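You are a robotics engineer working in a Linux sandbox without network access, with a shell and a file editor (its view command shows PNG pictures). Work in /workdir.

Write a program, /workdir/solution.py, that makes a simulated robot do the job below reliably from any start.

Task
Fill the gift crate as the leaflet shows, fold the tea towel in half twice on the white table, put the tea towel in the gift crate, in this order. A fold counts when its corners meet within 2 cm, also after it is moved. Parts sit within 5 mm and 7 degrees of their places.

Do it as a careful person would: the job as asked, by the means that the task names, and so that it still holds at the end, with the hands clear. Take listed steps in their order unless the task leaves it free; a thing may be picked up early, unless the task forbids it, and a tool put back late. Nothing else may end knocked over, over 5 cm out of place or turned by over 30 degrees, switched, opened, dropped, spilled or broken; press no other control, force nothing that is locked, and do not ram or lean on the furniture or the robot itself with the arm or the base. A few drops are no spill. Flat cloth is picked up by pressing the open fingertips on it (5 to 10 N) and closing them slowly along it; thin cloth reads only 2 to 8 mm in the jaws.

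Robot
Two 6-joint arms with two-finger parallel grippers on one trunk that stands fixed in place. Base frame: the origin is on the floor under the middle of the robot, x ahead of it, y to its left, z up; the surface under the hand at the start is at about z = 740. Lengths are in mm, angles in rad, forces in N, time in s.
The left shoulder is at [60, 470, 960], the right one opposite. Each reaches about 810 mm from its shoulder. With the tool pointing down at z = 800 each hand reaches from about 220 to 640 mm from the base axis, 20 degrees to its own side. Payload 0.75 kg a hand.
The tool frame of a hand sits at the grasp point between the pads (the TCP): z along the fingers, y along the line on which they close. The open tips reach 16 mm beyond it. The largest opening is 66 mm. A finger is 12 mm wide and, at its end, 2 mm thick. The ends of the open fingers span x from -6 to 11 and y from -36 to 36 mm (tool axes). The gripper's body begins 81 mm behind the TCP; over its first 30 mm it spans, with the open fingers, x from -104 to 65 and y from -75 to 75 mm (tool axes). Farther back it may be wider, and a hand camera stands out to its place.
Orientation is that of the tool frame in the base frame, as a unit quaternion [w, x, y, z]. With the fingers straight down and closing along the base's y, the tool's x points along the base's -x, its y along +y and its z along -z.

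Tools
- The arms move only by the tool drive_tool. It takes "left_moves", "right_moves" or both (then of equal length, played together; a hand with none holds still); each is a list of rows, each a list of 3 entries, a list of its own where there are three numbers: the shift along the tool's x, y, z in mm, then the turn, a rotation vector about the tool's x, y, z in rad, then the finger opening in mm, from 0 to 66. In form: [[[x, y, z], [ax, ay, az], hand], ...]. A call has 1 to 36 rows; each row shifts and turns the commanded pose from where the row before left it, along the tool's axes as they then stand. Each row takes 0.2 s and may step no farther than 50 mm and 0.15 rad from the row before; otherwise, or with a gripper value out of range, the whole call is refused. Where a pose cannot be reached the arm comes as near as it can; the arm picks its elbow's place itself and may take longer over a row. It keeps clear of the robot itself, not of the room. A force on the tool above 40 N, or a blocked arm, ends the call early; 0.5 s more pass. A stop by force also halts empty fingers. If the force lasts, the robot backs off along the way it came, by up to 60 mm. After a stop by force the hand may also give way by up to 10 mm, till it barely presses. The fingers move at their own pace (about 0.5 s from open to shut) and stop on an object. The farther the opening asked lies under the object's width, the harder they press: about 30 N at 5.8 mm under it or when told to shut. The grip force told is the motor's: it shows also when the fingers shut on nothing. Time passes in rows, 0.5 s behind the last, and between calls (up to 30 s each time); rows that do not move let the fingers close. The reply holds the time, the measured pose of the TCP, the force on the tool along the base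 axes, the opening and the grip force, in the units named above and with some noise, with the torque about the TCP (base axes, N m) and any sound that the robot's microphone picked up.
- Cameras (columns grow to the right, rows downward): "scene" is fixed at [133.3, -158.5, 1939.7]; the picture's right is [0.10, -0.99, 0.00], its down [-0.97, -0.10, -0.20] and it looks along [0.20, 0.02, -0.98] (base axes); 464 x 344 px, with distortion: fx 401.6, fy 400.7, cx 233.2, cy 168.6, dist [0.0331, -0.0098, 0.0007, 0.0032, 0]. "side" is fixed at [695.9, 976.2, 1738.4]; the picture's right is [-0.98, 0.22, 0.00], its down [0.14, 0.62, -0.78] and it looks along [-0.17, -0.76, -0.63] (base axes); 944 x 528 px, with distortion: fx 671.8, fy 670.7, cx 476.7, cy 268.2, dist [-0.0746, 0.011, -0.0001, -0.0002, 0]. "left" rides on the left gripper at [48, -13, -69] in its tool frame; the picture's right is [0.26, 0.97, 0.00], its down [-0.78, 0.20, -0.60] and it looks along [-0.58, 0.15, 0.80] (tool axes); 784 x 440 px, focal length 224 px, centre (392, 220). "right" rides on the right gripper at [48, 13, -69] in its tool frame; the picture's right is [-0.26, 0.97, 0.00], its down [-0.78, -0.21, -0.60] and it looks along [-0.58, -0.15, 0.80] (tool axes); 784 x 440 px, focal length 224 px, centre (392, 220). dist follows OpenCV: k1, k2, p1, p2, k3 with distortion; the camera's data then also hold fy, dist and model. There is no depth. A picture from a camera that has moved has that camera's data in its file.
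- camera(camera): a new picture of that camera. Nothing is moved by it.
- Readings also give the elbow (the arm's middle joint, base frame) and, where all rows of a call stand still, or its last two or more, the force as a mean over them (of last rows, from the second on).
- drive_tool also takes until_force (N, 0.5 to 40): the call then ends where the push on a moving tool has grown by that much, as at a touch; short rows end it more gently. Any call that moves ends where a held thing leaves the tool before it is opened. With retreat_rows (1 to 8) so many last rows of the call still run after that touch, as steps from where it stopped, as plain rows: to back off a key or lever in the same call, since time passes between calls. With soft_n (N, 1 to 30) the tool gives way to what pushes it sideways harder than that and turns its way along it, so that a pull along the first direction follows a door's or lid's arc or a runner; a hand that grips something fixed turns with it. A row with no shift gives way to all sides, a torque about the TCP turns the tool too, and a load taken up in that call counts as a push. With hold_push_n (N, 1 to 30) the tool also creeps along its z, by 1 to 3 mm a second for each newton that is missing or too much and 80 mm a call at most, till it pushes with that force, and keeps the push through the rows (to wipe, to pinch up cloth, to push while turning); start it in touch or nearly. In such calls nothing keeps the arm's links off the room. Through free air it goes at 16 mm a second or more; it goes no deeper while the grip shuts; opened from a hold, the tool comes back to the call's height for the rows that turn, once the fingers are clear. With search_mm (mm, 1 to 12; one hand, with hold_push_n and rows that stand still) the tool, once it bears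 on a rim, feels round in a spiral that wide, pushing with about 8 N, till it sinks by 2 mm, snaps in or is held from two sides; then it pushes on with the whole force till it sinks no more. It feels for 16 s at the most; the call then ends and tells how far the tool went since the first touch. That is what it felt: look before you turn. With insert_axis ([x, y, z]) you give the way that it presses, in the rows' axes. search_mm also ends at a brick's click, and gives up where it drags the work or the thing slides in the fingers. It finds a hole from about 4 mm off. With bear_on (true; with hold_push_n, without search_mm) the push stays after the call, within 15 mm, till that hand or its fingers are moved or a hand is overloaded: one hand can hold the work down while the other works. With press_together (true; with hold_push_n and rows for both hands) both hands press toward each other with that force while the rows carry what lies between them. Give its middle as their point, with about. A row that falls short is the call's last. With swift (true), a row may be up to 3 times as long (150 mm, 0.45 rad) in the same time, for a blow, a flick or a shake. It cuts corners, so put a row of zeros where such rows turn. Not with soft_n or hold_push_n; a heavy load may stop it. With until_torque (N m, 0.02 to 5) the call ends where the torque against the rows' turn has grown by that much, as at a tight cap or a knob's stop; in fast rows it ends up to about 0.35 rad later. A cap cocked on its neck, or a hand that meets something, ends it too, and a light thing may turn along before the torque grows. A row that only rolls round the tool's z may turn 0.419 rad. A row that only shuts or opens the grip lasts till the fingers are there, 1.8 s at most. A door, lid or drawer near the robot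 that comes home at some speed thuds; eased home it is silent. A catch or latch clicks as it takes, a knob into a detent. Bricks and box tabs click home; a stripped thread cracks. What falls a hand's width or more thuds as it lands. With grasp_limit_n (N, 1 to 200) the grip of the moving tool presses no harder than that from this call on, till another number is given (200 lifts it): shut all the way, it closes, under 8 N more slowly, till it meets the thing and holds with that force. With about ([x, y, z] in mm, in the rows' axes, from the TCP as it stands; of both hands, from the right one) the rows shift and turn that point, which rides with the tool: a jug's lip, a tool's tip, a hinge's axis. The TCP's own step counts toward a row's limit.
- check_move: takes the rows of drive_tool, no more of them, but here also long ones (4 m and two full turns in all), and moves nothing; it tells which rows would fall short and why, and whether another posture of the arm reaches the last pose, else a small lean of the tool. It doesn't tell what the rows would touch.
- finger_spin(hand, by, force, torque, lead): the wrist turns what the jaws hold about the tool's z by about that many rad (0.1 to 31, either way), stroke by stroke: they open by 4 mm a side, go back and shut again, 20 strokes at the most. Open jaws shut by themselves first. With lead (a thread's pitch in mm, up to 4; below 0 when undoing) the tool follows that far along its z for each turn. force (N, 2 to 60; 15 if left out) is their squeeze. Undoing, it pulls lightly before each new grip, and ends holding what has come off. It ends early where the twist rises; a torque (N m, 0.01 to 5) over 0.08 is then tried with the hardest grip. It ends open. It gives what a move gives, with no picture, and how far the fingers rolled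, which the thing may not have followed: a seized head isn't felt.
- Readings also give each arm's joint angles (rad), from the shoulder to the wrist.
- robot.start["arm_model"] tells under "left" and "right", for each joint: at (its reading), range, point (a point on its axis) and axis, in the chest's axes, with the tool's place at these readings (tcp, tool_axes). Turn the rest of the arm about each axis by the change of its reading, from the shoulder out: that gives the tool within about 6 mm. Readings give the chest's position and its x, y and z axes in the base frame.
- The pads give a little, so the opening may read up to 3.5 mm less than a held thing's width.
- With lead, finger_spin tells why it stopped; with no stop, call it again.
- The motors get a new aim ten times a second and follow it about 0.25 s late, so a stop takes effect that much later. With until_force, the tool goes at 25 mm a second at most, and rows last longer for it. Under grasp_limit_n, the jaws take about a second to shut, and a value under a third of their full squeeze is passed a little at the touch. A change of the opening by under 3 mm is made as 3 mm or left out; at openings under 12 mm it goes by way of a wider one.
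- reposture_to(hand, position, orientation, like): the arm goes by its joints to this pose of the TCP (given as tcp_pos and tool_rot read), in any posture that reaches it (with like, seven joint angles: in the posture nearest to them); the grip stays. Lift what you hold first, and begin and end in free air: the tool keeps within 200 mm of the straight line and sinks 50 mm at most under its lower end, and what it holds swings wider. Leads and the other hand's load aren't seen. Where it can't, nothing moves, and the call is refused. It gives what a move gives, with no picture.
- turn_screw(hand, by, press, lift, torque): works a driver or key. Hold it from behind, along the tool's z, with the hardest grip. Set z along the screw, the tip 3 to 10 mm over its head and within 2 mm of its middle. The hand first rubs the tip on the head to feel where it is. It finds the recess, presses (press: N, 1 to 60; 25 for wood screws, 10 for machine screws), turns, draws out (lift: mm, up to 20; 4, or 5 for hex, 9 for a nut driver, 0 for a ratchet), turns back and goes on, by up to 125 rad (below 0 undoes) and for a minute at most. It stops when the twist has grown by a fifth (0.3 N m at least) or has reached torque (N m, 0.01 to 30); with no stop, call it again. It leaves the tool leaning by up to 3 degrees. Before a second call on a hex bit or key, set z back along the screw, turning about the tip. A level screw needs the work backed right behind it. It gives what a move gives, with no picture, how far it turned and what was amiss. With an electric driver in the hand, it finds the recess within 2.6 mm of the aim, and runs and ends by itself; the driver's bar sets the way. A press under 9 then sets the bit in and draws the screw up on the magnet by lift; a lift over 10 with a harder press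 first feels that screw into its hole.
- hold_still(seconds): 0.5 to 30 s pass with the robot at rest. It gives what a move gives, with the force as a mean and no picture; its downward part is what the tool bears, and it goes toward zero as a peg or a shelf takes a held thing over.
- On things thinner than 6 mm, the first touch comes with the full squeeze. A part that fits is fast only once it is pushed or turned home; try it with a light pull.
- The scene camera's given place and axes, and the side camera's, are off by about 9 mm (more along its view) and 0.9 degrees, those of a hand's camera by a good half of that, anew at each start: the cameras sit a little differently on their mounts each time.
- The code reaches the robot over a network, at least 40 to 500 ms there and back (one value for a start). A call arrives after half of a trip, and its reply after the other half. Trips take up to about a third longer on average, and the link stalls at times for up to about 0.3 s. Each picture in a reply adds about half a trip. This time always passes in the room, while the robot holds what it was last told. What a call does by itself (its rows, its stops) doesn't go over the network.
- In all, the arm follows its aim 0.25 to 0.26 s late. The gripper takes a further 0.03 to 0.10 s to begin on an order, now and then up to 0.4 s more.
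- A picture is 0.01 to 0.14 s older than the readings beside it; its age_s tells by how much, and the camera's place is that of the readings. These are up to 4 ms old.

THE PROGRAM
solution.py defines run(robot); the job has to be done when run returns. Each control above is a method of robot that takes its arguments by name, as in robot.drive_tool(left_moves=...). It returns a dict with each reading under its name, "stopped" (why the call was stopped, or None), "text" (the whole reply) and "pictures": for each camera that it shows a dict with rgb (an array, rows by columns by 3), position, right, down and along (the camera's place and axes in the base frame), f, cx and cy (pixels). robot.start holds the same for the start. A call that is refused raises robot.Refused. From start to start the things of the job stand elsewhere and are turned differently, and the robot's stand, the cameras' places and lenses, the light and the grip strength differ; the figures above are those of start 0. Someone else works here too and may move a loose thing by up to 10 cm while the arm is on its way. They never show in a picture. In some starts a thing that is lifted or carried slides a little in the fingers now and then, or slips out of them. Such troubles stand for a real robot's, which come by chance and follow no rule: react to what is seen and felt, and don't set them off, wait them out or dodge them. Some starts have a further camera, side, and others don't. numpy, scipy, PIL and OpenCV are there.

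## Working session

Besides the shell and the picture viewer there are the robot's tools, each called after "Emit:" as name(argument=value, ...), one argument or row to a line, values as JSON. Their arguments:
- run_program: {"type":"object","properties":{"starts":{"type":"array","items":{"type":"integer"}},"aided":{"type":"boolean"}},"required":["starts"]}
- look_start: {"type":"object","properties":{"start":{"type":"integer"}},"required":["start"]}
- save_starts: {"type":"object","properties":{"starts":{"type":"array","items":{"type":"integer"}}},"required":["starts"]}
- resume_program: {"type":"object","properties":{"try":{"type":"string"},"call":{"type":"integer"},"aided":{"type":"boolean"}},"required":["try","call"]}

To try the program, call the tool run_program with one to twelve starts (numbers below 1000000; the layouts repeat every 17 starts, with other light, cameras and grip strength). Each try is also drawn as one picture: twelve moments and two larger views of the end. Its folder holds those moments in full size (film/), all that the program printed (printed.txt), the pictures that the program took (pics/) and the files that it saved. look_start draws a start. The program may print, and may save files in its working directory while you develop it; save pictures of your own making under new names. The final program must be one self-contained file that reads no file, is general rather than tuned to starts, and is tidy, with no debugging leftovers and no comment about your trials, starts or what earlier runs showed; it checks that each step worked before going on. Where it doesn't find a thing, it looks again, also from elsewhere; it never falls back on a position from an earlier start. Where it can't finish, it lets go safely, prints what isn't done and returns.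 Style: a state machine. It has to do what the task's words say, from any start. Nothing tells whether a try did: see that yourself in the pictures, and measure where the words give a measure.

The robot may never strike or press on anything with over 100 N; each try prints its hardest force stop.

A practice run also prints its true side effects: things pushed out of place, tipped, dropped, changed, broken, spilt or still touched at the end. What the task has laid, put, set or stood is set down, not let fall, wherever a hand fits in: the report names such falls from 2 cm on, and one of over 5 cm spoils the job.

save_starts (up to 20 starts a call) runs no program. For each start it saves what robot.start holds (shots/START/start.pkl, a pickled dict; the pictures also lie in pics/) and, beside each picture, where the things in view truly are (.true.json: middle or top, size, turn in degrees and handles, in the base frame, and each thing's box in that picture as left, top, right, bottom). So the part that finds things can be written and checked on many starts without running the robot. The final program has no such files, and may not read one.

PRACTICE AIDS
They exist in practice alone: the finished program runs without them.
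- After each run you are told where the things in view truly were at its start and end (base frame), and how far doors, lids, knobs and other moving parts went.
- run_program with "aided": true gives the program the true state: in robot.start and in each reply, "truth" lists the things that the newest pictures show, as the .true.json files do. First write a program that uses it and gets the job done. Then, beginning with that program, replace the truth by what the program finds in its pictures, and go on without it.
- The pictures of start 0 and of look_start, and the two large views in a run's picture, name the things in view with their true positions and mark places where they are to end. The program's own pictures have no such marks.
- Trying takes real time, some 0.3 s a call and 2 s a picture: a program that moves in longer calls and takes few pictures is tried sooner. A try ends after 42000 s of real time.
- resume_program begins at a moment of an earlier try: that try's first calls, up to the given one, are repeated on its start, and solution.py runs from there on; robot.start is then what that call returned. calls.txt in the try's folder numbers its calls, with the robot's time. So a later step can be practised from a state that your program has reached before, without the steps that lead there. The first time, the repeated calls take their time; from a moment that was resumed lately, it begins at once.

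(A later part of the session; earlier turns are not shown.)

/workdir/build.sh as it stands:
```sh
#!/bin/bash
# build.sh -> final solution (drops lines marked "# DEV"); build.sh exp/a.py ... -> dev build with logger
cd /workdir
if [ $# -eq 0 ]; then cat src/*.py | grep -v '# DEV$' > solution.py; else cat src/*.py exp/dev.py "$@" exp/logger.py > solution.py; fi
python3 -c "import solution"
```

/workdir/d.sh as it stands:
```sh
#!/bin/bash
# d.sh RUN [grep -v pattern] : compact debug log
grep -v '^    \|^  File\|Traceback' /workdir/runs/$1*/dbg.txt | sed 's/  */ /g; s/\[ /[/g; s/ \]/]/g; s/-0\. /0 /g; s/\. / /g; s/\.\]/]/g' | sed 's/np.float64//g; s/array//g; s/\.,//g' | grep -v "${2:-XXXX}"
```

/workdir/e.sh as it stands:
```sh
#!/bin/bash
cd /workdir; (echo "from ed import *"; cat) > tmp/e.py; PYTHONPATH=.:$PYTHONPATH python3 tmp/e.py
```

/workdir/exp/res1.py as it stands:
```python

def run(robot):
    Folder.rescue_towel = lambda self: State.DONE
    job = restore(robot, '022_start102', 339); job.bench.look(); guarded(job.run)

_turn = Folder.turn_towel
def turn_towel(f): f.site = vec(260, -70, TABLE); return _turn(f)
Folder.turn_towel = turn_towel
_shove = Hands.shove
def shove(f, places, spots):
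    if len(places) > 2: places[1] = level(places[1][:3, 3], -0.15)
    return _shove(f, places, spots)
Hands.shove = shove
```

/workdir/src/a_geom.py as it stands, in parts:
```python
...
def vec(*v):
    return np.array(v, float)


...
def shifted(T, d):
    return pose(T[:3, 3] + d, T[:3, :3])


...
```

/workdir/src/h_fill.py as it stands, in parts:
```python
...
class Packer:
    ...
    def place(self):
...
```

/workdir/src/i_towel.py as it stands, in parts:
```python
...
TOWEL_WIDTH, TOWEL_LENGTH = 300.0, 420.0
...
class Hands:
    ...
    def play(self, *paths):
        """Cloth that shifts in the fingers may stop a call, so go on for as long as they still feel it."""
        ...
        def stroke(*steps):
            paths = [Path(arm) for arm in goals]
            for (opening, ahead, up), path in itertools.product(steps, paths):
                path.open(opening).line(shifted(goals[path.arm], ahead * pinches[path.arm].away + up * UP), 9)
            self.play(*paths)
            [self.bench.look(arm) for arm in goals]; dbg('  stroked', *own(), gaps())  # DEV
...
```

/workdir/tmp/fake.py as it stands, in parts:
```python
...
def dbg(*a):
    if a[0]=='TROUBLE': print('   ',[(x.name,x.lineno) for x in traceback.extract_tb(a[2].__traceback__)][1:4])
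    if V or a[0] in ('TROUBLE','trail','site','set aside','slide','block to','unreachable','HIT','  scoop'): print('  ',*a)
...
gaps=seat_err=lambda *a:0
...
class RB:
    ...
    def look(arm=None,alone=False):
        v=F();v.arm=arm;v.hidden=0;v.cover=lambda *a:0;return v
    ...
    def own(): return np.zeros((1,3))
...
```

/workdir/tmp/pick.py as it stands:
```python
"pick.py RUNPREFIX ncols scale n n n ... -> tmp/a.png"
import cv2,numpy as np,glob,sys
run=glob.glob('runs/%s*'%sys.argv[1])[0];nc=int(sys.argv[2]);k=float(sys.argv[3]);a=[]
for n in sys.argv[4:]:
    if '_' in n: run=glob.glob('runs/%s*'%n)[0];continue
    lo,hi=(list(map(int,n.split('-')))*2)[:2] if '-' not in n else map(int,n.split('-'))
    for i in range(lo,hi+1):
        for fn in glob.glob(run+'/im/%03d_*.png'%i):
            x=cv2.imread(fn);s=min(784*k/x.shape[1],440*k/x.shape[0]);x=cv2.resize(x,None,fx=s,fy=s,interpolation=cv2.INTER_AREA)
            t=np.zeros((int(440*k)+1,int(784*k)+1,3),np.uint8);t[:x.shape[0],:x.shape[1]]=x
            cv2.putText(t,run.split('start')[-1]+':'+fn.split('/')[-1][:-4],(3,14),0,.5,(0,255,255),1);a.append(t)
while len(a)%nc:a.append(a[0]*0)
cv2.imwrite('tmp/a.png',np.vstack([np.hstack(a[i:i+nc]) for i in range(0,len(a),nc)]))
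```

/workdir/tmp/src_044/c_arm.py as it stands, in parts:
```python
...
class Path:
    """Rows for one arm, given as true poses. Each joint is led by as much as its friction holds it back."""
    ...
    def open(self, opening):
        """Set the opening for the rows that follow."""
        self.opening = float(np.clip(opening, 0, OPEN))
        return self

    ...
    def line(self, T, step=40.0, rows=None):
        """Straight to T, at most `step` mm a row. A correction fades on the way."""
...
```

View /workdir/tmp/a.png

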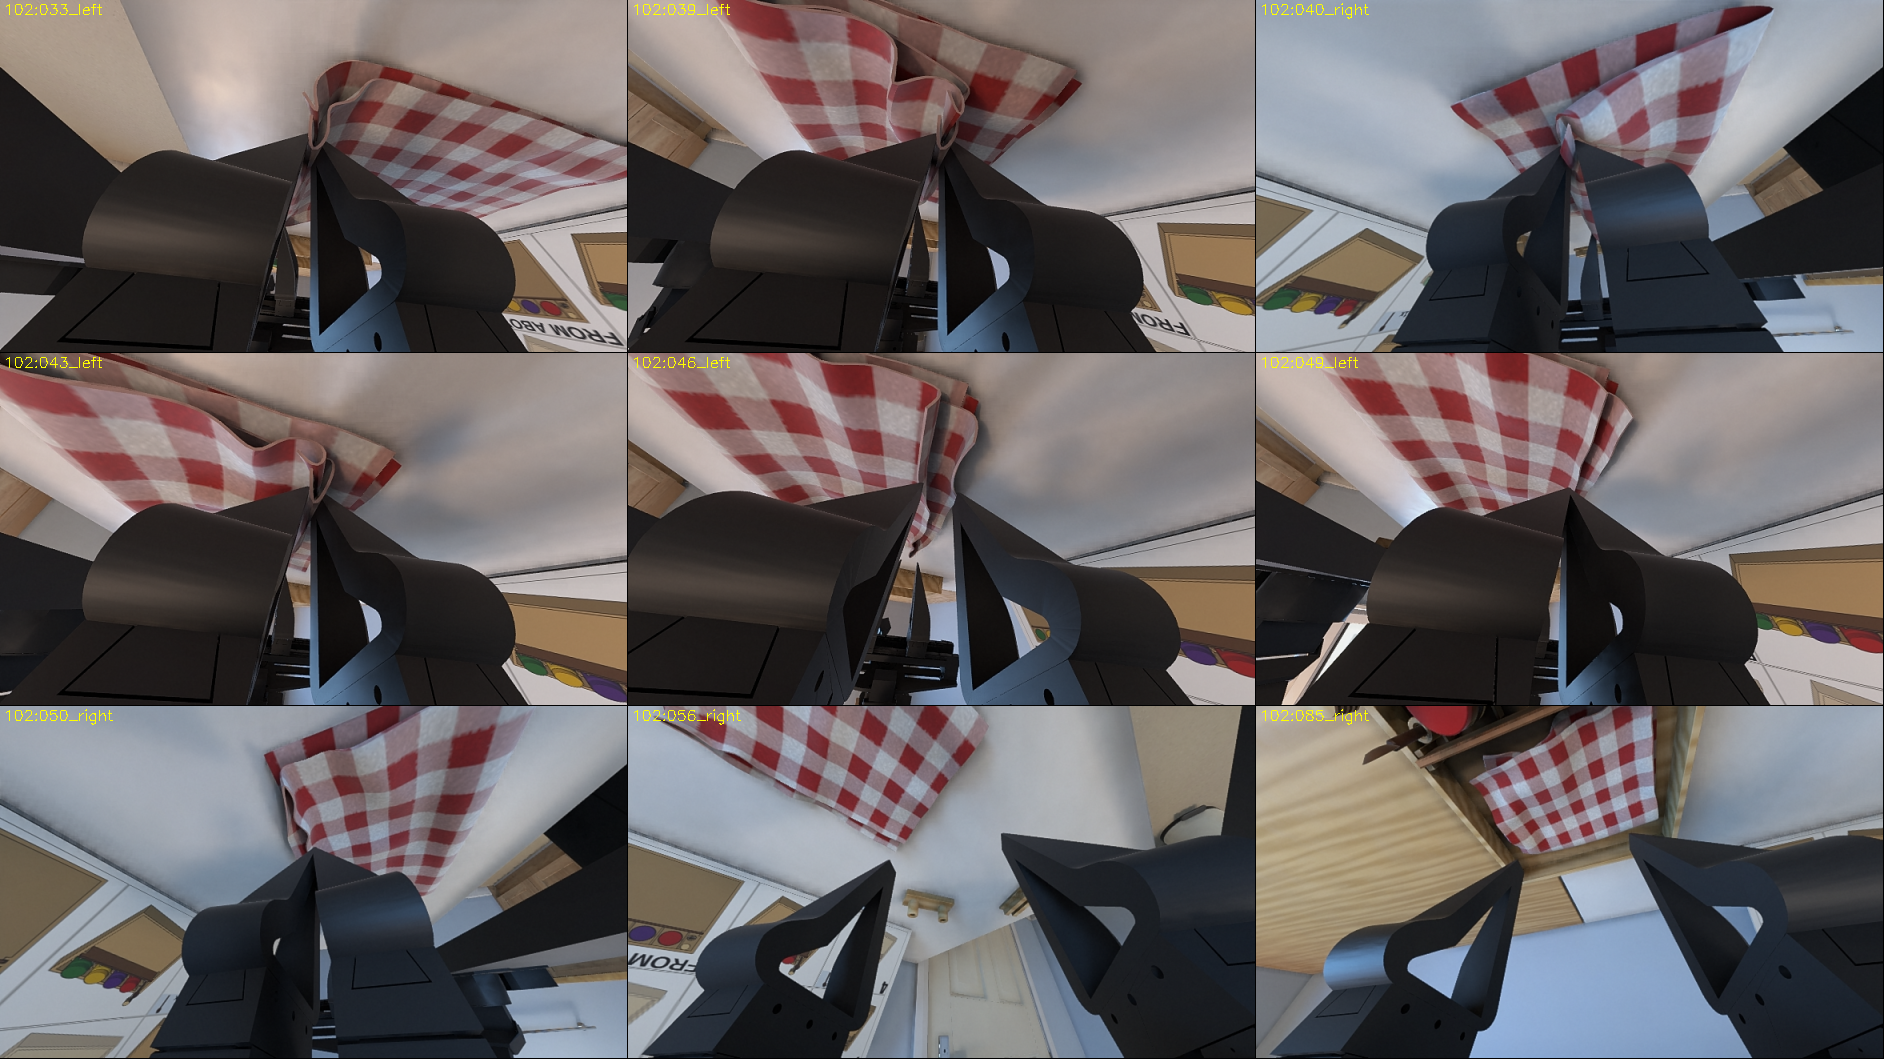

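```bash
cd /workdir; ./e.sh <<'E'
f='i_towel'
sub(f,"(-place[:3, 1], 0.3) if length > TOWEL_WIDTH / 2 else (-place[:3, 0], 0)","(place[:3, 1], 0.3) if length > TOWEL_WIDTH / 2 else (place[:3, 0], 0)")
cut(f,"        def stroke(*steps):","    def shove(",'''        def stroke(*steps):
            paths = [Path(arm) for arm in goals]
            for (opening, ahead, aside, up), path in itertools.product(steps, paths):
                arm = path.arm
                path.open(opening).line(shifted(goals[arm], ahead * pinches[arm].away + vec(0, aside * arm.outward, up)), 9)
            self.play(*paths)
            [self.bench.look(arm) for arm in goals]; dbg('  stroked', *own(), gaps())  # DEV
        stroke((18, 7, 0, 6), (18, 7, 0, 6), (18, 9, 0, 18), (18, 27, 0, 32))
        stroke((0, 8, 0, 44), (0, -16, 0, 40), (0, -14, 0, 20), (0, 8, 0, 15), (0, 20, 0, 9), (0, 25, 0, -4), (0, 25, 0, 20))
        stroke((0, 20, 16, 22), (0, 26, 18, -4), (0, 26, 18, -4), (0, 26, 18, 50))

''')
E
python3 tmp/fake.py -t -v 0 | grep -A14 "== TAKE_FOLDED" | cut -c1-200;python3 tmp/fake.py -t -v 7 | grep -A24 "== TAKE_FOLDED" | cut -c1-200; ./build.sh exp/res1.py
```

```text
   == TAKE_FOLDED
     brink [ 350. -204.  740.] 0.0
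     aim ('right', array([ 350., -156.,  744.]), 17, 7)
      off [-0.  0.  0.  0.  0.  0.]
     pressed (2, 0.1, array([-2., -4., -7.]), 1) [0. 0. 0.]
     lifted [2] [0. 0. 0.]
   == STOW
     drew [2] [ 393. -189.  796.] | [0. 0. 0.]
   TOW 0
     drew [2] [ 454. -236.  815.] | [0. 0. 0.]
   TOW 0
     drew [2] [ 499. -311.  815.] | [0. 0. 0.]
   TOW 0
     drew [2] [ 466. -403.  815.] | [0. 0. 0.]
   TOW 0
   == TAKE_FOLDED
     brink [325. -49. 740.] 0.0
     aim ('right', array([373., -49., 744.]), -90, 7)
      off [0. 0. 0. 0. 0. 0.]
     pressed (2, 0.1, array([-4., -3., -9.]), 1) [0. 0. 0.]
     lifted [2] [0. 0. 0.]
   == STOW
     drew [2] [ 380. -115.  806.] | [0. 0. 0.]
   TOW 0
     drew [2] [ 440. -173.  828.] | [0. 0. 0.]
   TOW 0
     drew [2] [ 478. -263.  828.] | [0. 0. 0.]
   TOW 0
     drew [2] [ 467. -353.  828.] | [0. 0. 0.]
   TOW 0
     drew [2] [ 460. -420.  828.] | [0. 0. 0.]
   HALF 0
     drew [2] [ 453. -485.  828.] | [0. 0. 0.]
   IN [-487.  386. -740.] 0
     aim ('right', array([ 451., -499.,  752.]), -6, 7)
      off [ 0. -0.  0.  0.  0.  0.]
     opened [ 0.  0.  0.  0. -0.  0.] [0. 0. 0.] 0
   STOWED [-487.  386. -740.] 0
   == INSPECT
   inspect 1 [-487.06  386.38 -740.  ] [-487.06  386.38 -740.  ] [0, 0, 0, 0, 0, 0, 0]
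```

Emit:
resume_program(
  try="022_start102",
  call=339,
  aided=true,
)

```text
start 102: the program ran to its end; ended at 766 s after 90 calls; force stops 0; side effects: none; picture: runs/048_start102/film.png
truly, at the start (base frame, mm): gift crate middle [435.0, -477.0, 760.0], turned 89.0 degrees; crate divider middle [405.0, 265.0, 767.0], turned -156.0 degrees; rhubarb sauce jar middle [480.0, -222.0, 768.0], turned 139.0 degrees; chia jam jar middle [489.0, -75.0, 768.0], turned 174.0 degrees; maple syrup jar middle [676.0, -356.0, 768.0], turned -68.0 degrees; chutney jar middle [568.0, -186.0, 768.0], turned 53.0 degrees; jam spoon middle [516.0, 164.0, 804.0], turned -68.0 degrees; syrup dipper middle [537.0, 112.0, 800.0], turned -68.0 degrees; tea towel middle [377.0, 31.0, 761.0], its own corners [[489.0, 39.0, 741.0], [388.0, 41.0, 741.0], [265.0, -34.0, 741.0], [336.0, 56.0, 791.0]], 18% lying open; white table top [530.0, -100.0, 740.0], turned 90.0 degrees; gift crate top [465.0, -477.0, 746.0], turned -91.0 degrees; slotted block middle [405.0, 265.0, 749.0], turned -66.0 degrees
truly, at the end (base frame, mm): gift crate middle [434.0, -483.0, 760.0], turned 90.0 degrees; crate divider middle [366.0, -484.0, 767.0], turned 90.0 degrees; rhubarb sauce jar middle [334.0, -550.0, 774.0], turned 112.0 degrees; chia jam jar middle [333.0, -496.0, 774.0], turned -5.0 degrees; maple syrup jar middle [335.0, -441.0, 774.0], turned 143.0 degrees; chutney jar middle [335.0, -385.0, 774.0], turned -21.0 degrees; jam spoon middle [347.0, -590.0, 798.0], turned 90.0 degrees; syrup dipper middle [318.0, -590.0, 795.0], turned -138.0 degrees; tea towel middle [472.0, -481.0, 751.0], its own corners [[512.0, -371.0, 762.0], [526.0, -369.0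, 750.0], [525.0, -370.0, 752.0], [527.0, -376.0, 764.0]], 25% lying open; white table top [530.0, -100.0, 740.0], turned 90.0 degrees; gift crate top [464.0, -483.0, 746.0], turned -90.0 degrees
truly, parts that move: light switch rocker turns from -7 (shut) to 7 (open) degrees: 7 at the start, 7 to 7 on the way, 7 at the end
began 13:08:45
The crate is filled, and the folded towel lies in it.
ended 13:32:31 real 1426 cpu 10 sim 766.0
```

```bash
cd /workdir; ./d.sh 048 ' off \|route' | cut -c1-200 | tail -n +12
```

```text
[23 664s] corner left True [272 19] -44 5 true [-2 -3 1]
[25 667s] corner right True [288 -191] 51 3 true [-19 203 4]
[25 667s] aim ('left', ([314 -6 744]), -86, 21) ('right', ([325 -158 744]), 106, 28)
[30 678s] pressed (8.0, 11.9, ([-9 -6 0]), 11) (3.6, 33.4, ([-4 3 -1]), 12) [296 12 744] [562 29 744] [557 31 743] [295 5 748]
[33 685s] lifted [3.8, 4.8] [305 16 773] [562 29 744] [557 31 743] [304 8 777]
[33 685s] == SECOND_FOLD
[34 689s] drew [3.8, 4.8] [238 -11 849] [250 -164 850] | [228 12 847] [453 9 744] [447 12 743] [227 4 851]
[35 689s] corner None True [455 11] -131 5 true [-2 -2 4]
[35 689s] corner None True [461 -194] 137 5 true [-8 203 4]
[36 693s] drew [3.8, 4.8] [367 -20 798] [372 -166 797] | [357 3 797] [450 10 744] [445 12 743] [356 -5 800]
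[36 693s] aim ('left', ([398 -18 744]), -88, 28) ('right', ([402 -165 744]), 80, 21)
[38 695s] corner left True [457 12] -135 4 true [-6 -2 4]
[39 695s] corner right True [469 -191] 141 2 true [-18 201 4]
[39 695s] aim ('left', ([419 -19 744]), -87, 28) ('right', ([427 -164 744]), 82, 21)
[43 698s] set [2.3 -2.7 3.1 -0.7 -0.3 0.1] [2.3 1 -0.5 0.5 -0.3 -0] [410 1 749] [456 8 746] [452 11 745] [409 -6 754] [8, 5, 46, 47, 43, 49]
[46 701s] stroked [434 11 761] [460 13 745] [455 16 745] [447 6 762] [13, 5, 30, 21, 26, 22]
[49 706s] stroked [450 11 757] [467 11 744] [461 14 744] [463 6 756] [13, 6, 21, 14, 17, 13]
[52 710s] stroked [452 12 755] [467 12 744] [462 15 744] [464 7 756] [13, 5, 18, 14, 15, 13]
[54 714s] FOLDED [149.11239624023438, 215.65614318847656] [452 12 755] [467 12 744] [462 15 744] [464 7 756] [13, 5, 18, 14, 15, 13]
[54 714s] == TAKE_FOLDED
[56 716s] follow [-0.1 -0.4 2.2 -0.8 0.4 -0.4]
[58 720s] brink [395 -201 740] 2.22
[58 720s] aim ('right', ([392 -153 744]), 21, 7)
[62 728s] pressed (8.0, 8.6, ([9 -9 -1]), 12) [445 9 756] [464 8 744] [459 10 744] [461 3 756]
[64 731s] lifted [5.2] [450 10 755] [469 8 743] [464 11 744] [465 3 755]
[64 731s] == STOW
[65 733s] drew [5.2] [421 -192 795] | [437 -27 756] [456 -25 743] [450 -23 744] [454 -30 755]
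[66 733s] TOW [17, 6, 22, 13, 17, 13]
[67 736s] drew [5.2] [462 -248 814] | [451 -93 755] [469 -88 743] [463 -87 744] [468 -94 755]
[68 736s] TOW [17, 6, 21, 13, 17, 12]
[69 738s] drew [5.2] [491 -322 813] | [486 -167 755] [504 -162 743] [498 -162 744] [502 -168 755]
[70 738s] TOW [16, 6, 21, 13, 17, 12]
[71 741s] drew [5.2] [470 -408 813] | [508 -250 754] [526 -251 743] [521 -249 743] [524 -256 753]
[72 741s] TOW [17, 5, 21, 12, 17, 10]
[75 748s] drew [5.2] [469 -463 812] | [517 -308 750] [529 -309 741] [526 -308 742] [529 -308 754]
[76 748s] HALF [12, 3, 15, 12, 12, 13]
[77 750s] drew [5.2] [469 -529 811] | [515 -378 763] [528 -375 750] [528 -377 752] [529 -383 764]
[79 750s] IN [104 -75 23] [107 -88 10] [105 -88 12] [99 -89 24] [14, 2, 18, 13, 17, 16]
[79 750s] aim ('right', ([471 -545 752]), 18, 7)
[83 756s] opened [1.4 3.8 0.9 0 -0.2 -0] [512 -371 762] [526 -368 750] [525 -370 752] [527 -376 764] [15, 3, 18, 13, 16, 16]
[87 760s] STOWED [111 -72 22] [113 -86 10] [112 -85 12] [106 -87 24] [15, 2, 18, 13, 16, 15]
[87 760s] == INSPECT
[89 764s] inspect 3096 [-113.88 -118.28 20] [113.8 54.92 20] [([-1 0 0 0 0]), ([0.8, 1 , -0.5, 22 , 0]), ([0.2, 2 , -0.5, 85 , 0]), ([0.8, 0 , -0.5, 53 , 0]), ([1.8, 0 , -0.5, 69 , 0]), ([1 , 0.5, 0.1
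[89 764s] == RETURN_CRATE
```

```bash
cd /workdir; rm -rf tmp/src_048; cp -r src tmp/src_048; python3 tmp/pick.py 048 3 0.7 51 66 74 76 78 87
```

```text
(no output)
```

View /workdir/tmp/a.png

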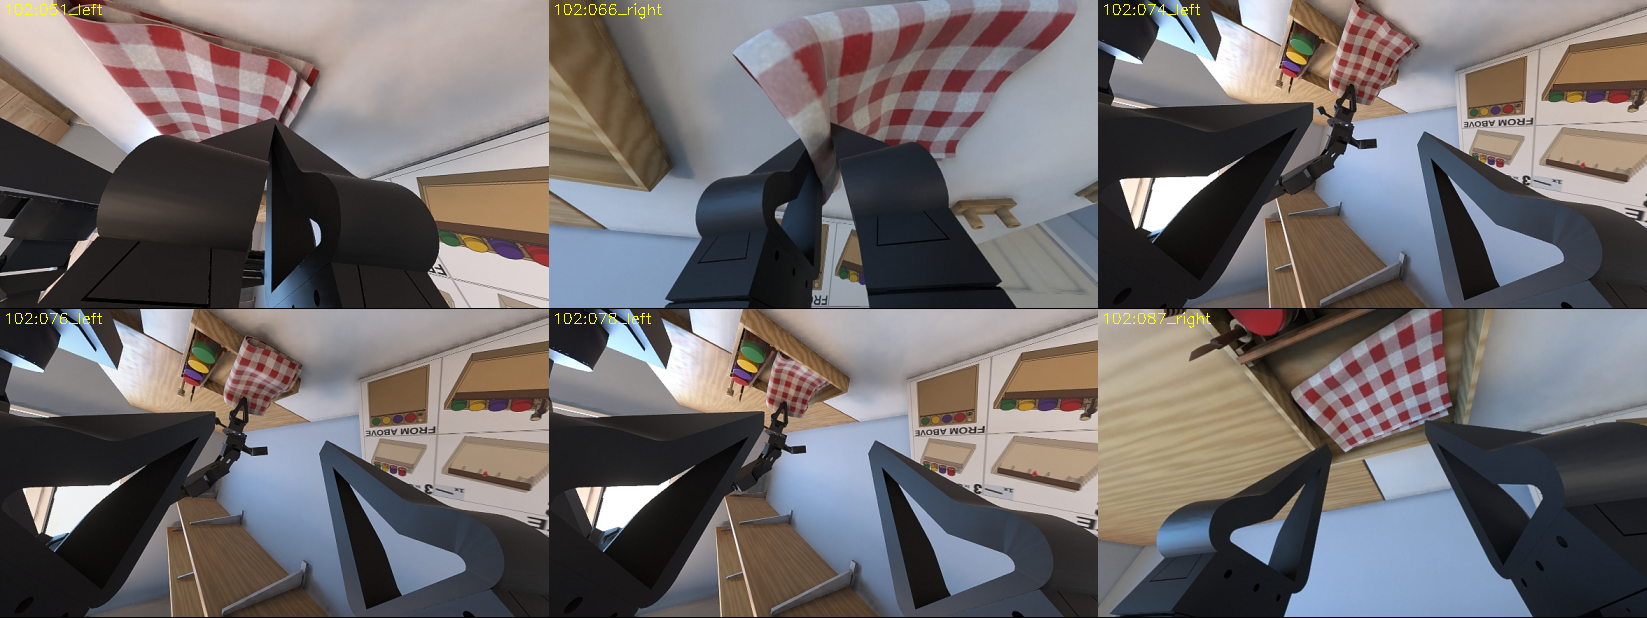

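```bash
cd /workdir; cat src/h_fill.py
```

```text
# --------------------------------------------------------------------------
# Filling the crate. Each step returns the state that follows it.
# --------------------------------------------------------------------------

State = enum.Enum("State", "SURVEY NEXT_PART FIND_PART PICK CARRY HAND_OVER SET_ASIDE PLACE CHECK_PART RESCUE_PART "
                           "MAKE_ROOM LIFT_TOWEL TAKE_DIAGONAL TAKE_EDGE SPREAD TAKE_END FIRST_FOLD TURN_TOWEL "
                           "SECOND_FOLD TAKE_FOLDED STOW RESCUE_TOWEL INSPECT RETURN_CRATE DONE")
HOPS = [(0, 0), (2.7, 0), (2.7, 180), (2.7, 65), (2.7, -115), (2.7, -65), (2.7, 115), (5, 0), (5, 180)]  # mm, degrees


class Packer:
    def __init__(self, bench):
        self.bench = bench
        self.left, self.right = bench.arms
        self.part = None

    def survey(self):
        """Find all the things, and calibrate the arms and the scene camera on them."""
        bench = self.bench
        for arm in bench.arms:
            bench.align(arm)
        bench.park()
        above = bench.look()
        finders = {DIVIDER_IN_BLOCK: find_divider, FULL_HOLDER: find_holder, LEAFLET: find_leaflet}
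        finders.update({jar: functools.partial(find_jar, jar) for jar in JARS.values()})
        for model, find in finders.items():
            fit = find(above, *WORK_AREA)
            bench.mark(model, *((above, fit) if fit else bench.search(find)))
        self.note_places(above)
        bench.locate_crate()
        bench.move(bench.aside(self.right))
        view, fit = bench.acquire(self.left, DIVIDER_IN_BLOCK, find_divider, 300)
        bench.sighted(view, bench.marks[DIVIDER_IN_BLOCK], fit)
        bench.recognise(view, FULL_HOLDER, 7, 0.03)
        bench.observe(bench.peek(self.left, fit.pose[:3, 3], 260, 0.9, 0.5), DIVIDER_IN_BLOCK)
        for yaw, lean in ((-1.6, 0.3), (-0.9, 0.0)):
            bench.go(self.left, pose((400, 80, 930), downward(yaw, lean)))
            bench.observe(bench.look(self.left), CRATE)
        self.note_places(above)
        return State.NEXT_PART

    def note_places(self, above):
        bench = self.bench
        above.T = above.placed(bench.scene.error)
        bench.edges = table_edges(above)
        block, holder = bench.marks[DIVIDER_IN_BLOCK].pose, bench.marks[FULL_HOLDER].pose
        bench.fixtures.update({HOLDER: holder, LEAFLET: bench.marks[LEAFLET].pose, BLOCK: block})
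        for part in bench.parts:
            if part.model is DIVIDER:
                part.pose = block @ IN_BLOCK
            else:
                part.pose = holder @ IN_HOLDER[part.name] if part.name in IN_HOLDER else bench.marks[part.model].pose
        heap = bench.towel_points(above, cell=7, z=TABLE + 20) - 20 * UP
        bench.heap = Solid(np.vstack([heap, (heap + heap.mean(0)) / 2 + 55 * UP])) if len(heap) else None
        dbg('places', *[err(p, p.pose)[:2] for p in bench.parts], vec(*bench.edges), bench.marks[LEAFLET].pose[:2, 3], heap.mean(0))  # DEV

    def next_part(self):
        self.part = next((part for part in self.bench.parts if not part.packed), None)
        if self.part is None:
            return State.MAKE_ROOM
        return State.FIND_PART if self.part.pose is None else State.PICK

    def find_part(self):
        """Look for a part that is not where it was: in its stand, which may have been moved, or on the table."""
        bench, part = self.bench, self.part
        bench.forget(part)
        _, fit = bench.search(functools.partial(self.spot, part), bench.nearest(part.last[:3, 3]), part.last)
        part.pose = fit.pose
        if fit.model is DIVIDER_IN_BLOCK:
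            bench.fixtures[BLOCK] = standing(fit.pose)
            part.pose = bench.fixtures[BLOCK] @ IN_BLOCK
        elif HOLDER in fit.model.members:
            bench.fixtures[HOLDER] = standing(fit.pose)
            for utensil in bench.parts[bench.parts.index(part):]:
                utensil.pose = bench.fixtures[HOLDER] @ IN_HOLDER[utensil.name]
        elif fit.pose[2, 2] > 0.98:
            part.pose = standing(fit.pose, bench.ground(fit.pose[:3, 3]))
        dbg('found', part.name, err(part, part.pose))  # DEV
        return State.PICK

    def spot(self, part, view, low, high):
        if part.model is DIVIDER:
            return find_divider(view, low, high)
        if part.name in IN_HOLDER:
            return find_holder(view, low, high, FULL_HOLDER if part.model is SPOON else DIPPER_IN_HOLDER)
        return find_jar(part.model, view, low, high)

    def get_clear(self, part):
        """Let go of all but a part that is still properly held, and rise."""
        bench = self.bench
        if part.arm is not None and not part.grip.fits(part.arm.width):
            part.last, part.arm = part.arm.pose @ part.in_hand, None
        elif part.pose is not None:
            part.last, part.pose = part.pose, None
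        part.packed = False
        for arm in sorted(bench.arms, key=lambda arm: arm is part.arm):
            if arm is not part.arm:
                bench.squeeze(arm, max(arm.opening, arm.width + 10))
            bench.withdraw(arm, 45 * (UP if arm is part.arm else -arm.goal[:3, 2]))

    def rescue_part(self):
        """After a mishap: see where the crate stands, and go on with the part if it is still held."""
        bench, part = self.bench, self.part
        self.get_clear(part)
        bench.follow_crate()
        if part.arm is None:
            return State.FIND_PART
        bench.check_load(part)
        return State.CARRY

    def ways(self, arm, part, T, placing=False):
        return accesses(arm, part, T, self.bench.obstacles(part), placing)

    def placings(self, part):
        return self.ways(self.right, part, self.bench.crate @ part.home, True)

    def best_pick(self, part, T, placings):
        """(cost, arm, grip, turned pose) for the best way to get a part from T into the crate without setting it down."""
        direct = cheapest((pick[0] + placing[0], self.right, *pick[1:]) for pick in self.ways(self.right, part, T)
                          for placing in placings if pick[1] is placing[1])
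        if direct[1] is not None or part.model in JARS.values():
            return direct
        cost, pick = handover(part, self.left, self.ways(self.left, part, T), self.right, placings)[:2]
        return direct if pick is None else (cost, self.left, *pick[1:])

    def sight(self, arm, part, belief):
        """What is known of the part's pose after a look with the hand's camera."""
        fit = part.model.refit(self.bench.look(arm, alone=True), belief)
        dbg('  sight', part.name, fit.count, fit.merit, g6(fit.x), 'err', err(part, fit.pose))  # DEV
        if fit.merit < (0.4 if isinstance(belief, Belief) else 0.22):
            raise Trouble("it is not where it was")
        return fit

    def close_in(self, arm, part, grip, T, shift, turn):
        """Guide the hand onto a part that is expected at T, and shut it. Gives the part's pose in the hand."""
        bench = self.bench
        belief = Belief(T, shift, turn, T @ pose(part.model.high * UP / 2))
        oblique = side_look(arm, T @ grip.tool, bench.surroundings(arm)) if grip.width < 30 else None
        if oblique is not None:
            bench.go(arm, oblique, OPEN)
            with contextlib.suppress(Trouble):
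                belief = self.sight(arm, part, belief)
        bench.go(arm, backed(belief.pose @ grip.tool, 65), OPEN)
        belief = self.sight(arm, part, belief)
        bench.move(Path(arm).open(grip.wide).line(backed(belief.pose @ grip.tool, 28), 25))
        bench.settle(arm, tries=1)
        T = self.sight(arm, part, belief).pose
        bench.move(Path(arm).line(backed(T @ grip.tool, 24)).line(T @ grip.tool, 12))
        bench.settle(arm, within=2.0, tries=1)
        bench.squeeze(arm, 0)
        dbg('  closed', arm.width, g6(gap(T @ grip.tool, arm.pose)))  # DEV
        if not grip.fits(arm.width):
            raise Trouble("the fingers missed it")
        held = inv(arm.pose) @ T
        return shifted(held, -EY * apply(held @ grip.tool, TIP)[1])

    def take(self, part, arm, grip, T):
        bench = self.bench
        dbg('pick', part.name, arm.side, gs(grip))  # DEV
        bench.make_way(bench.other(arm), T, 450)
        part.in_hand = self.close_in(arm, part, grip, T, vec(7, 7, 2), vec(0.015, 0.015, 0.02))
        part.arm, part.grip, part.pose = arm, grip, None
        bench.forget(part)
        bench.move(Path(arm).by(8 * UP).by(40 * UP, 14))
        bench.check_load(part)

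    def pick(self):
        part = self.part
        choice = self.best_pick(part, part.pose, self.placings(part))
        if choice[1] is None:
            choice = cheapest((cost, arm, grip, T) for arm in self.bench.arms
                              for cost, grip, T in self.ways(arm, part, part.pose))
        if choice[1] is None:
            raise Trouble("no hand can take it")
        self.take(part, *choice[1:])
        return State.CARRY

    def carry(self):
        """Choose how the part gets from the hand that holds it to its place."""
        part, placings = self.part, self.placings(self.part)
        if part.arm is self.right and any(placing[1] is part.grip for placing in placings):
            return State.PLACE
        if part.arm is self.left and part.model not in JARS.values():
            return State.HAND_OVER
        return State.SET_ASIDE

    def hand_over(self):
        bench, part, giver, taker = self.bench, self.part, self.left, self.right
        plan = handover(part, giver, [(0, part.grip)], taker, self.placings(part))
        if plan[1] is None:
            return State.SET_ASIDE
        _, _, (_, grip, _), T, turn = plan
        dbg('hand over', gs(grip), plan[0], T[:3, 3], heading(T[:3, 0]), heading(turn[:3, 0]))  # DEV
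        bench.make_way(taker, T, 250)
        bench.go(giver, T @ inv(part.in_hand))
        bench.check_load(part)
        held = self.close_in(taker, part, grip, giver.pose @ part.in_hand @ turn, 4.0, 0.025)
        bench.squeeze(giver, part.grip.wide)
        part.arm, part.grip, part.in_hand = taker, grip, held
        bench.move(Path(giver).line(backed(giver.goal, 50), 25))
        return State.PLACE

    def free_places(self, part, attitude, wish):
        """Poses on the table with room for the part in an attitude, those nearest to a wish first."""
        bench = self.bench
        room = bench.free_space(bench.things(part) + [(bench.heap, pose())] * bool(bench.heap))
        spots, space = FLOOR[::4, ::4].reshape(-1, 3), room[::4, ::4].ravel()
        cost = np.linalg.norm(spots - wish, axis=1) + 300 * ramp(space, 75, 30) + 1e4 * (space < 26)
        for spot, turn in itertools.product(spots[np.argsort(cost)[:240]], ROUND[:12:3]):
            T = pose(spot) @ turn @ attitude
            if at_floor(room, apply(T, part.model.points)).min() > 5:
                yield T

    def put_down(self, part, T):
        bench, arm = self.bench, part.arm
        seat = T @ inv(part.in_hand)
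        bench.go(arm, shifted(seat, 40 * UP))
        bench.move(Path(arm).line(shifted(seat, 8 * UP), 15))
        bench.settle(arm, tries=1)
        bench.move(Path(arm).line(shifted(seat, -2.5 * UP), 3))
        self.let_go(part, T, part.grip.wide)

    def let_go(self, part, T, opening):
        bench, arm = self.bench, part.arm
        bench.squeeze(arm, opening)
        part.arm, part.pose = None, T
        away = [backed(shifted(arm.goal, rise * UP), distance) for rise, distance in ((0, 25), (12, 50), (20, 70))]
        bench.move(Path(arm).line(away[0], 12).line(away[1]).open(OPEN).line(away[2]))

    def set_aside(self):
        """Put the part where it can be taken with a better grip, or by the other hand."""
        bench, part, placings = self.bench, self.part, self.placings(self.part)
        for place in self.free_places(part, pose(), vec(420, -20, TABLE)):
            T = access(part.arm, part, place, part.grip, part.grip.wide, bench.obstacles())[1]
            if T is not None and self.best_pick(part, T, placings)[1] is not None:
                dbg('set aside', T[:3, 3])  # DEV
                self.put_down(part, T)
                return State.PICK
        raise Trouble("there is no room to set it down")

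    def put_away(self, part):
        """Stand a held part on the nearest free place."""
        for place in self.free_places(part, pose(), at_height(part.arm.pose[:3, 3], TABLE)):
            T = access(part.arm, part, place, part.grip, part.grip.wide, self.bench.obstacles())[1]
            if T is not None:
                self.put_down(part, T)
                return

    def watch(self, part):
        """Measure the held part against the crate; a thin one from the side as well."""
        bench = self.bench
        bench.check_load(part, *map(bench.look_at_crate, bench.arms[part.model in JARS.values():]))

    def vantage(self, point, tool):
        """A pose from which the left hand's camera sees a point under the right hand at `tool`, best from its side."""
        obstacles = self.bench.obstacles() + [(hand(OPEN), shifted(tool, z * UP)) for z in (0, -50)]

        def cost(T):
            sight = at_height(point - (T @ self.left.seat)[:3, 3], 0)
            return (20 * ramp(clearance(hand(OPEN), T, obstacles, 40), 40, 20) + self.left.strain(T) / 2 + norm(sight) / 100
                    + 3 * abs(unit(sight) @ toward(tool_yaw(tool))))
        return min((gaze(self.left, point, distance, yaw, 0.85) for distance in range(220, 460, 40)
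                    for yaw in (0, -0.4, 0.4, -0.8, 0.8)), key=cost)

    def thread(self, arm, part, T):
        """Start the divider into its slots: one end first, then that end against the wall, then the other."""
        def held(along, depth, tilt, across=0.0, yaw=0.0):
            end = DIVIDER.high * EX
            return T @ pose(end + (along, across, part.entry - depth), rot((0, tilt, yaw))) @ pose(-end) @ inv(part.in_hand)
        path, tilt = Path(arm), 4 * DEG
        path.line(held(-3.5, -3, tilt), 4)
        for i, depth in enumerate(np.linspace(-3, 8, 31)):
            path.add(held(-3.5, depth, tilt, across=2 * math.sin(i * math.pi / 6)))
        for i, along in enumerate(np.linspace(-3.5, 6, 13)):
            path.add(held(along, 8, tilt, across=1.5 * math.sin(i * math.pi / 3)))
        for i, share in enumerate(np.linspace(1, 0, 31)):
            path.add(held(6, 8, share * tilt, yaw=0.01 * math.sin(i * math.pi / 6)))
        self.bench.move(path.line(held(2, 9, 0), 2))
        self.watch(part)
        off = gap(np.eye(4), inv(T) @ arm.pose @ part.in_hand)
        dbg('  thread', g6(off), g6(gap(arm.goal, arm.pose)), arm.force, seat_err(part))  # DEV
        if abs(off[4]) > 2.2 * DEG:
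            raise Trouble("one end has missed its slot")

    def sink(self, arm, part, T):
        """Lower the part to T. Where it meets an edge, lift it off and try next to that place."""
        for radius, angle in HOPS:
            seat = shifted(T, radius * toward(tool_yaw(arm.goal) + angle * DEG)) @ inv(part.in_hand)
            height, stalls = gap(seat, arm.pose)[2], 0
            if radius:
                self.bench.move(Path(arm).line(shifted(arm.goal, (arm.pose - arm.goal)[2, 3] * UP + 4 * UP), 4)
                                .line(shifted(seat, (height + 4) * UP), 3))
                self.bench.settle(arm, within=0.8, tries=1)
            while height > 1.0 and stalls < 2:
                press = 5 if height > part.entry - 7 else 14
                path = Path(arm).correct(0 if stalls else 0.8, height=False)
                self.bench.move(path.line(shifted(seat, max(height - press, -2.5) * UP), press / 3))
                before, height = height, gap(seat, arm.pose)[2]
                dbg('  sink', radius, angle, g6(gap(seat, arm.pose)), arm.force)  # DEV
                stalls = stalls + 1 if height > before - 2 else 0
            if height < 8:
                return
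        raise Trouble("it does not go in")

    def place(self):
        bench, part, arm = self.bench, self.part, self.right
        cost, turned = access(arm, part, bench.crate @ part.home, part.grip, part.grip.ajar, bench.obstacles())
        if turned is None:
            return State.SET_ASIDE
        home = inv(bench.crate) @ turned
        dbg('place', part.name, cost)  # DEV

        def above(height):
            return shifted(bench.crate @ home, (part.entry + height) * UP) @ inv(part.in_hand)
        bench.go(arm, above(25))
        if part.model not in JARS.values():
            bench.go(self.left, self.vantage(turned[:3, 3] + 45 * UP, above(25)), OPEN)
        for height in (14, 12) if part.model is DIVIDER else (6, 3):
            self.watch(part)
            bench.move(Path(arm).line(above(height), 10))
            bench.settle(arm, within=0.8)
        if part.model is DIVIDER:
            self.thread(arm, part, bench.crate @ home)
        self.sink(arm, part, bench.crate @ home)
        self.let_go(part, bench.crate @ home, part.grip.ajar)
        return State.CHECK_PART

    def seated(self, part, views, slack):
        """Whether the part sits in its place in these views, give or take `slack` mm."""
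        bench = self.bench
        home = bench.crate @ part.home
        middle = pose(part.model.high * UP / 2)
        fit, merits = Belief(home, (3, 3, 4), part.wobble, home @ middle), []
        for view in views:
            fit = part.model.refit(bench.masked(view, part), fit, bench.crate)
            merits += [fit.merit] * fit.count
            dbg('verify', part.name, view.arm.side, fit.count, fit.merit, g6(gap(np.eye(4), inv(home @ middle) @ fit.pose @ middle)), 'true', seat_err(part))  # DEV
        off = gap(np.eye(4), inv(home @ middle) @ fit.pose @ middle)
        part.last = fit.pose
        return (len(merits) > 14 and np.mean(merits) > 0.45 and norm(off[:2]) < slack and abs(off[2]) < 5
                and norm(off[3:5]) < 6 * DEG)

    def check_part(self):
        """See that the part sits in its place; in doubt, look again from above."""
        bench, part, arm = self.bench, self.part, self.right
        jar = part.model in JARS.values()
        slack = min(3.3 + part.retries, 5) if jar else 6
        part.packed = True
        views = [bench.look_at_crate(arm) for arm in bench.arms[jar:]]
        if not jar:
            bench.move(bench.aside(self.left))
        if self.seated(part, views, slack):
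            return State.NEXT_PART
        views = []
        for yaw, lean in ((-0.7, 0.4), (0.7, 0.4), (0, 0.1)):
            bench.go(arm, gaze(arm, (bench.crate @ part.home)[:3, 3], 230 + part.model.high[2], yaw, lean), OPEN)
            views.append(bench.look_at_crate(arm))
            if len(views) > 1 and self.seated(part, views[-2:], slack):
                return State.NEXT_PART
        part.packed, part.pose, part.retries = False, part.last, part.retries + 1
        dbg('NOT SEATED')  # DEV
        if part.retries > 3:
            raise Trouble("it does not sit in its place")
        return State.PICK

    def wall_grip(self, way):
        """The best grip on a wall, in the crate's frame, to slide the crate by `way`."""
        bench, arm, options = self.bench, self.right, []
        for turn, yaw, lean in itertools.product(QUARTERS, (90, -90), (0, 15, 30)):
            point = apply(turn, (Crate.INNER + 4, 0, 30)) + 20 * abs(turn[0, 0]) * EY
            tool = turn @ Grip(apply(inv(turn), point), yaw, lean, 8).tool
            T, lead = bench.crate @ tool, (bench.crate @ turn)[:3, 0] @ unit(way)
            if clearance(hand(26), T, bench.obstacles()) > 3:
                options.append((arm.strain(T) + arm.strain(shifted(T, way)) - 9 * abs(lead) - lead, tool))
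        return cheapest(options)[1]

    def slide_crate(self, place):
        """Take the crate by a wall and slide it to a place."""
        bench, arm = self.bench, self.right
        for _ in range(4):
            bench.follow_crate()
            way = place - bench.crate[:3, 3]
            dbg('slide', way, heading(bench.crate[:3, 0]) / DEG, LOG.truth.get('gift crate', {}).get('centre'))  # DEV
            if norm(way) < 18:
                return
            tool = self.wall_grip(way)
            bench.go(arm, backed(bench.crate @ tool, 70), OPEN)
            bench.look_at_crate(arm)
            bench.move(Path(arm).open(30).line(backed(bench.crate @ tool, 28), 25))
            bench.settle(arm, tries=1)
            bench.move(Path(arm).line(bench.crate @ tool, 12).open(0).wait(1))
            held = arm.pose
            try:
                if 3 < arm.width < 12:
                    bench.move(Path(arm).by(way + 4 * unit(way) + 5 * UP, 9).by(-5 * UP))
            finally:
                bench.marks[CRATE] = bench.survey.landmark(shifted(bench.crate, gap(held, arm.pose)[:3]))
                bench.move(Path(arm).open(30).wait(1).by(50 * UP, 15))
        raise Trouble("the crate does not slide")
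```

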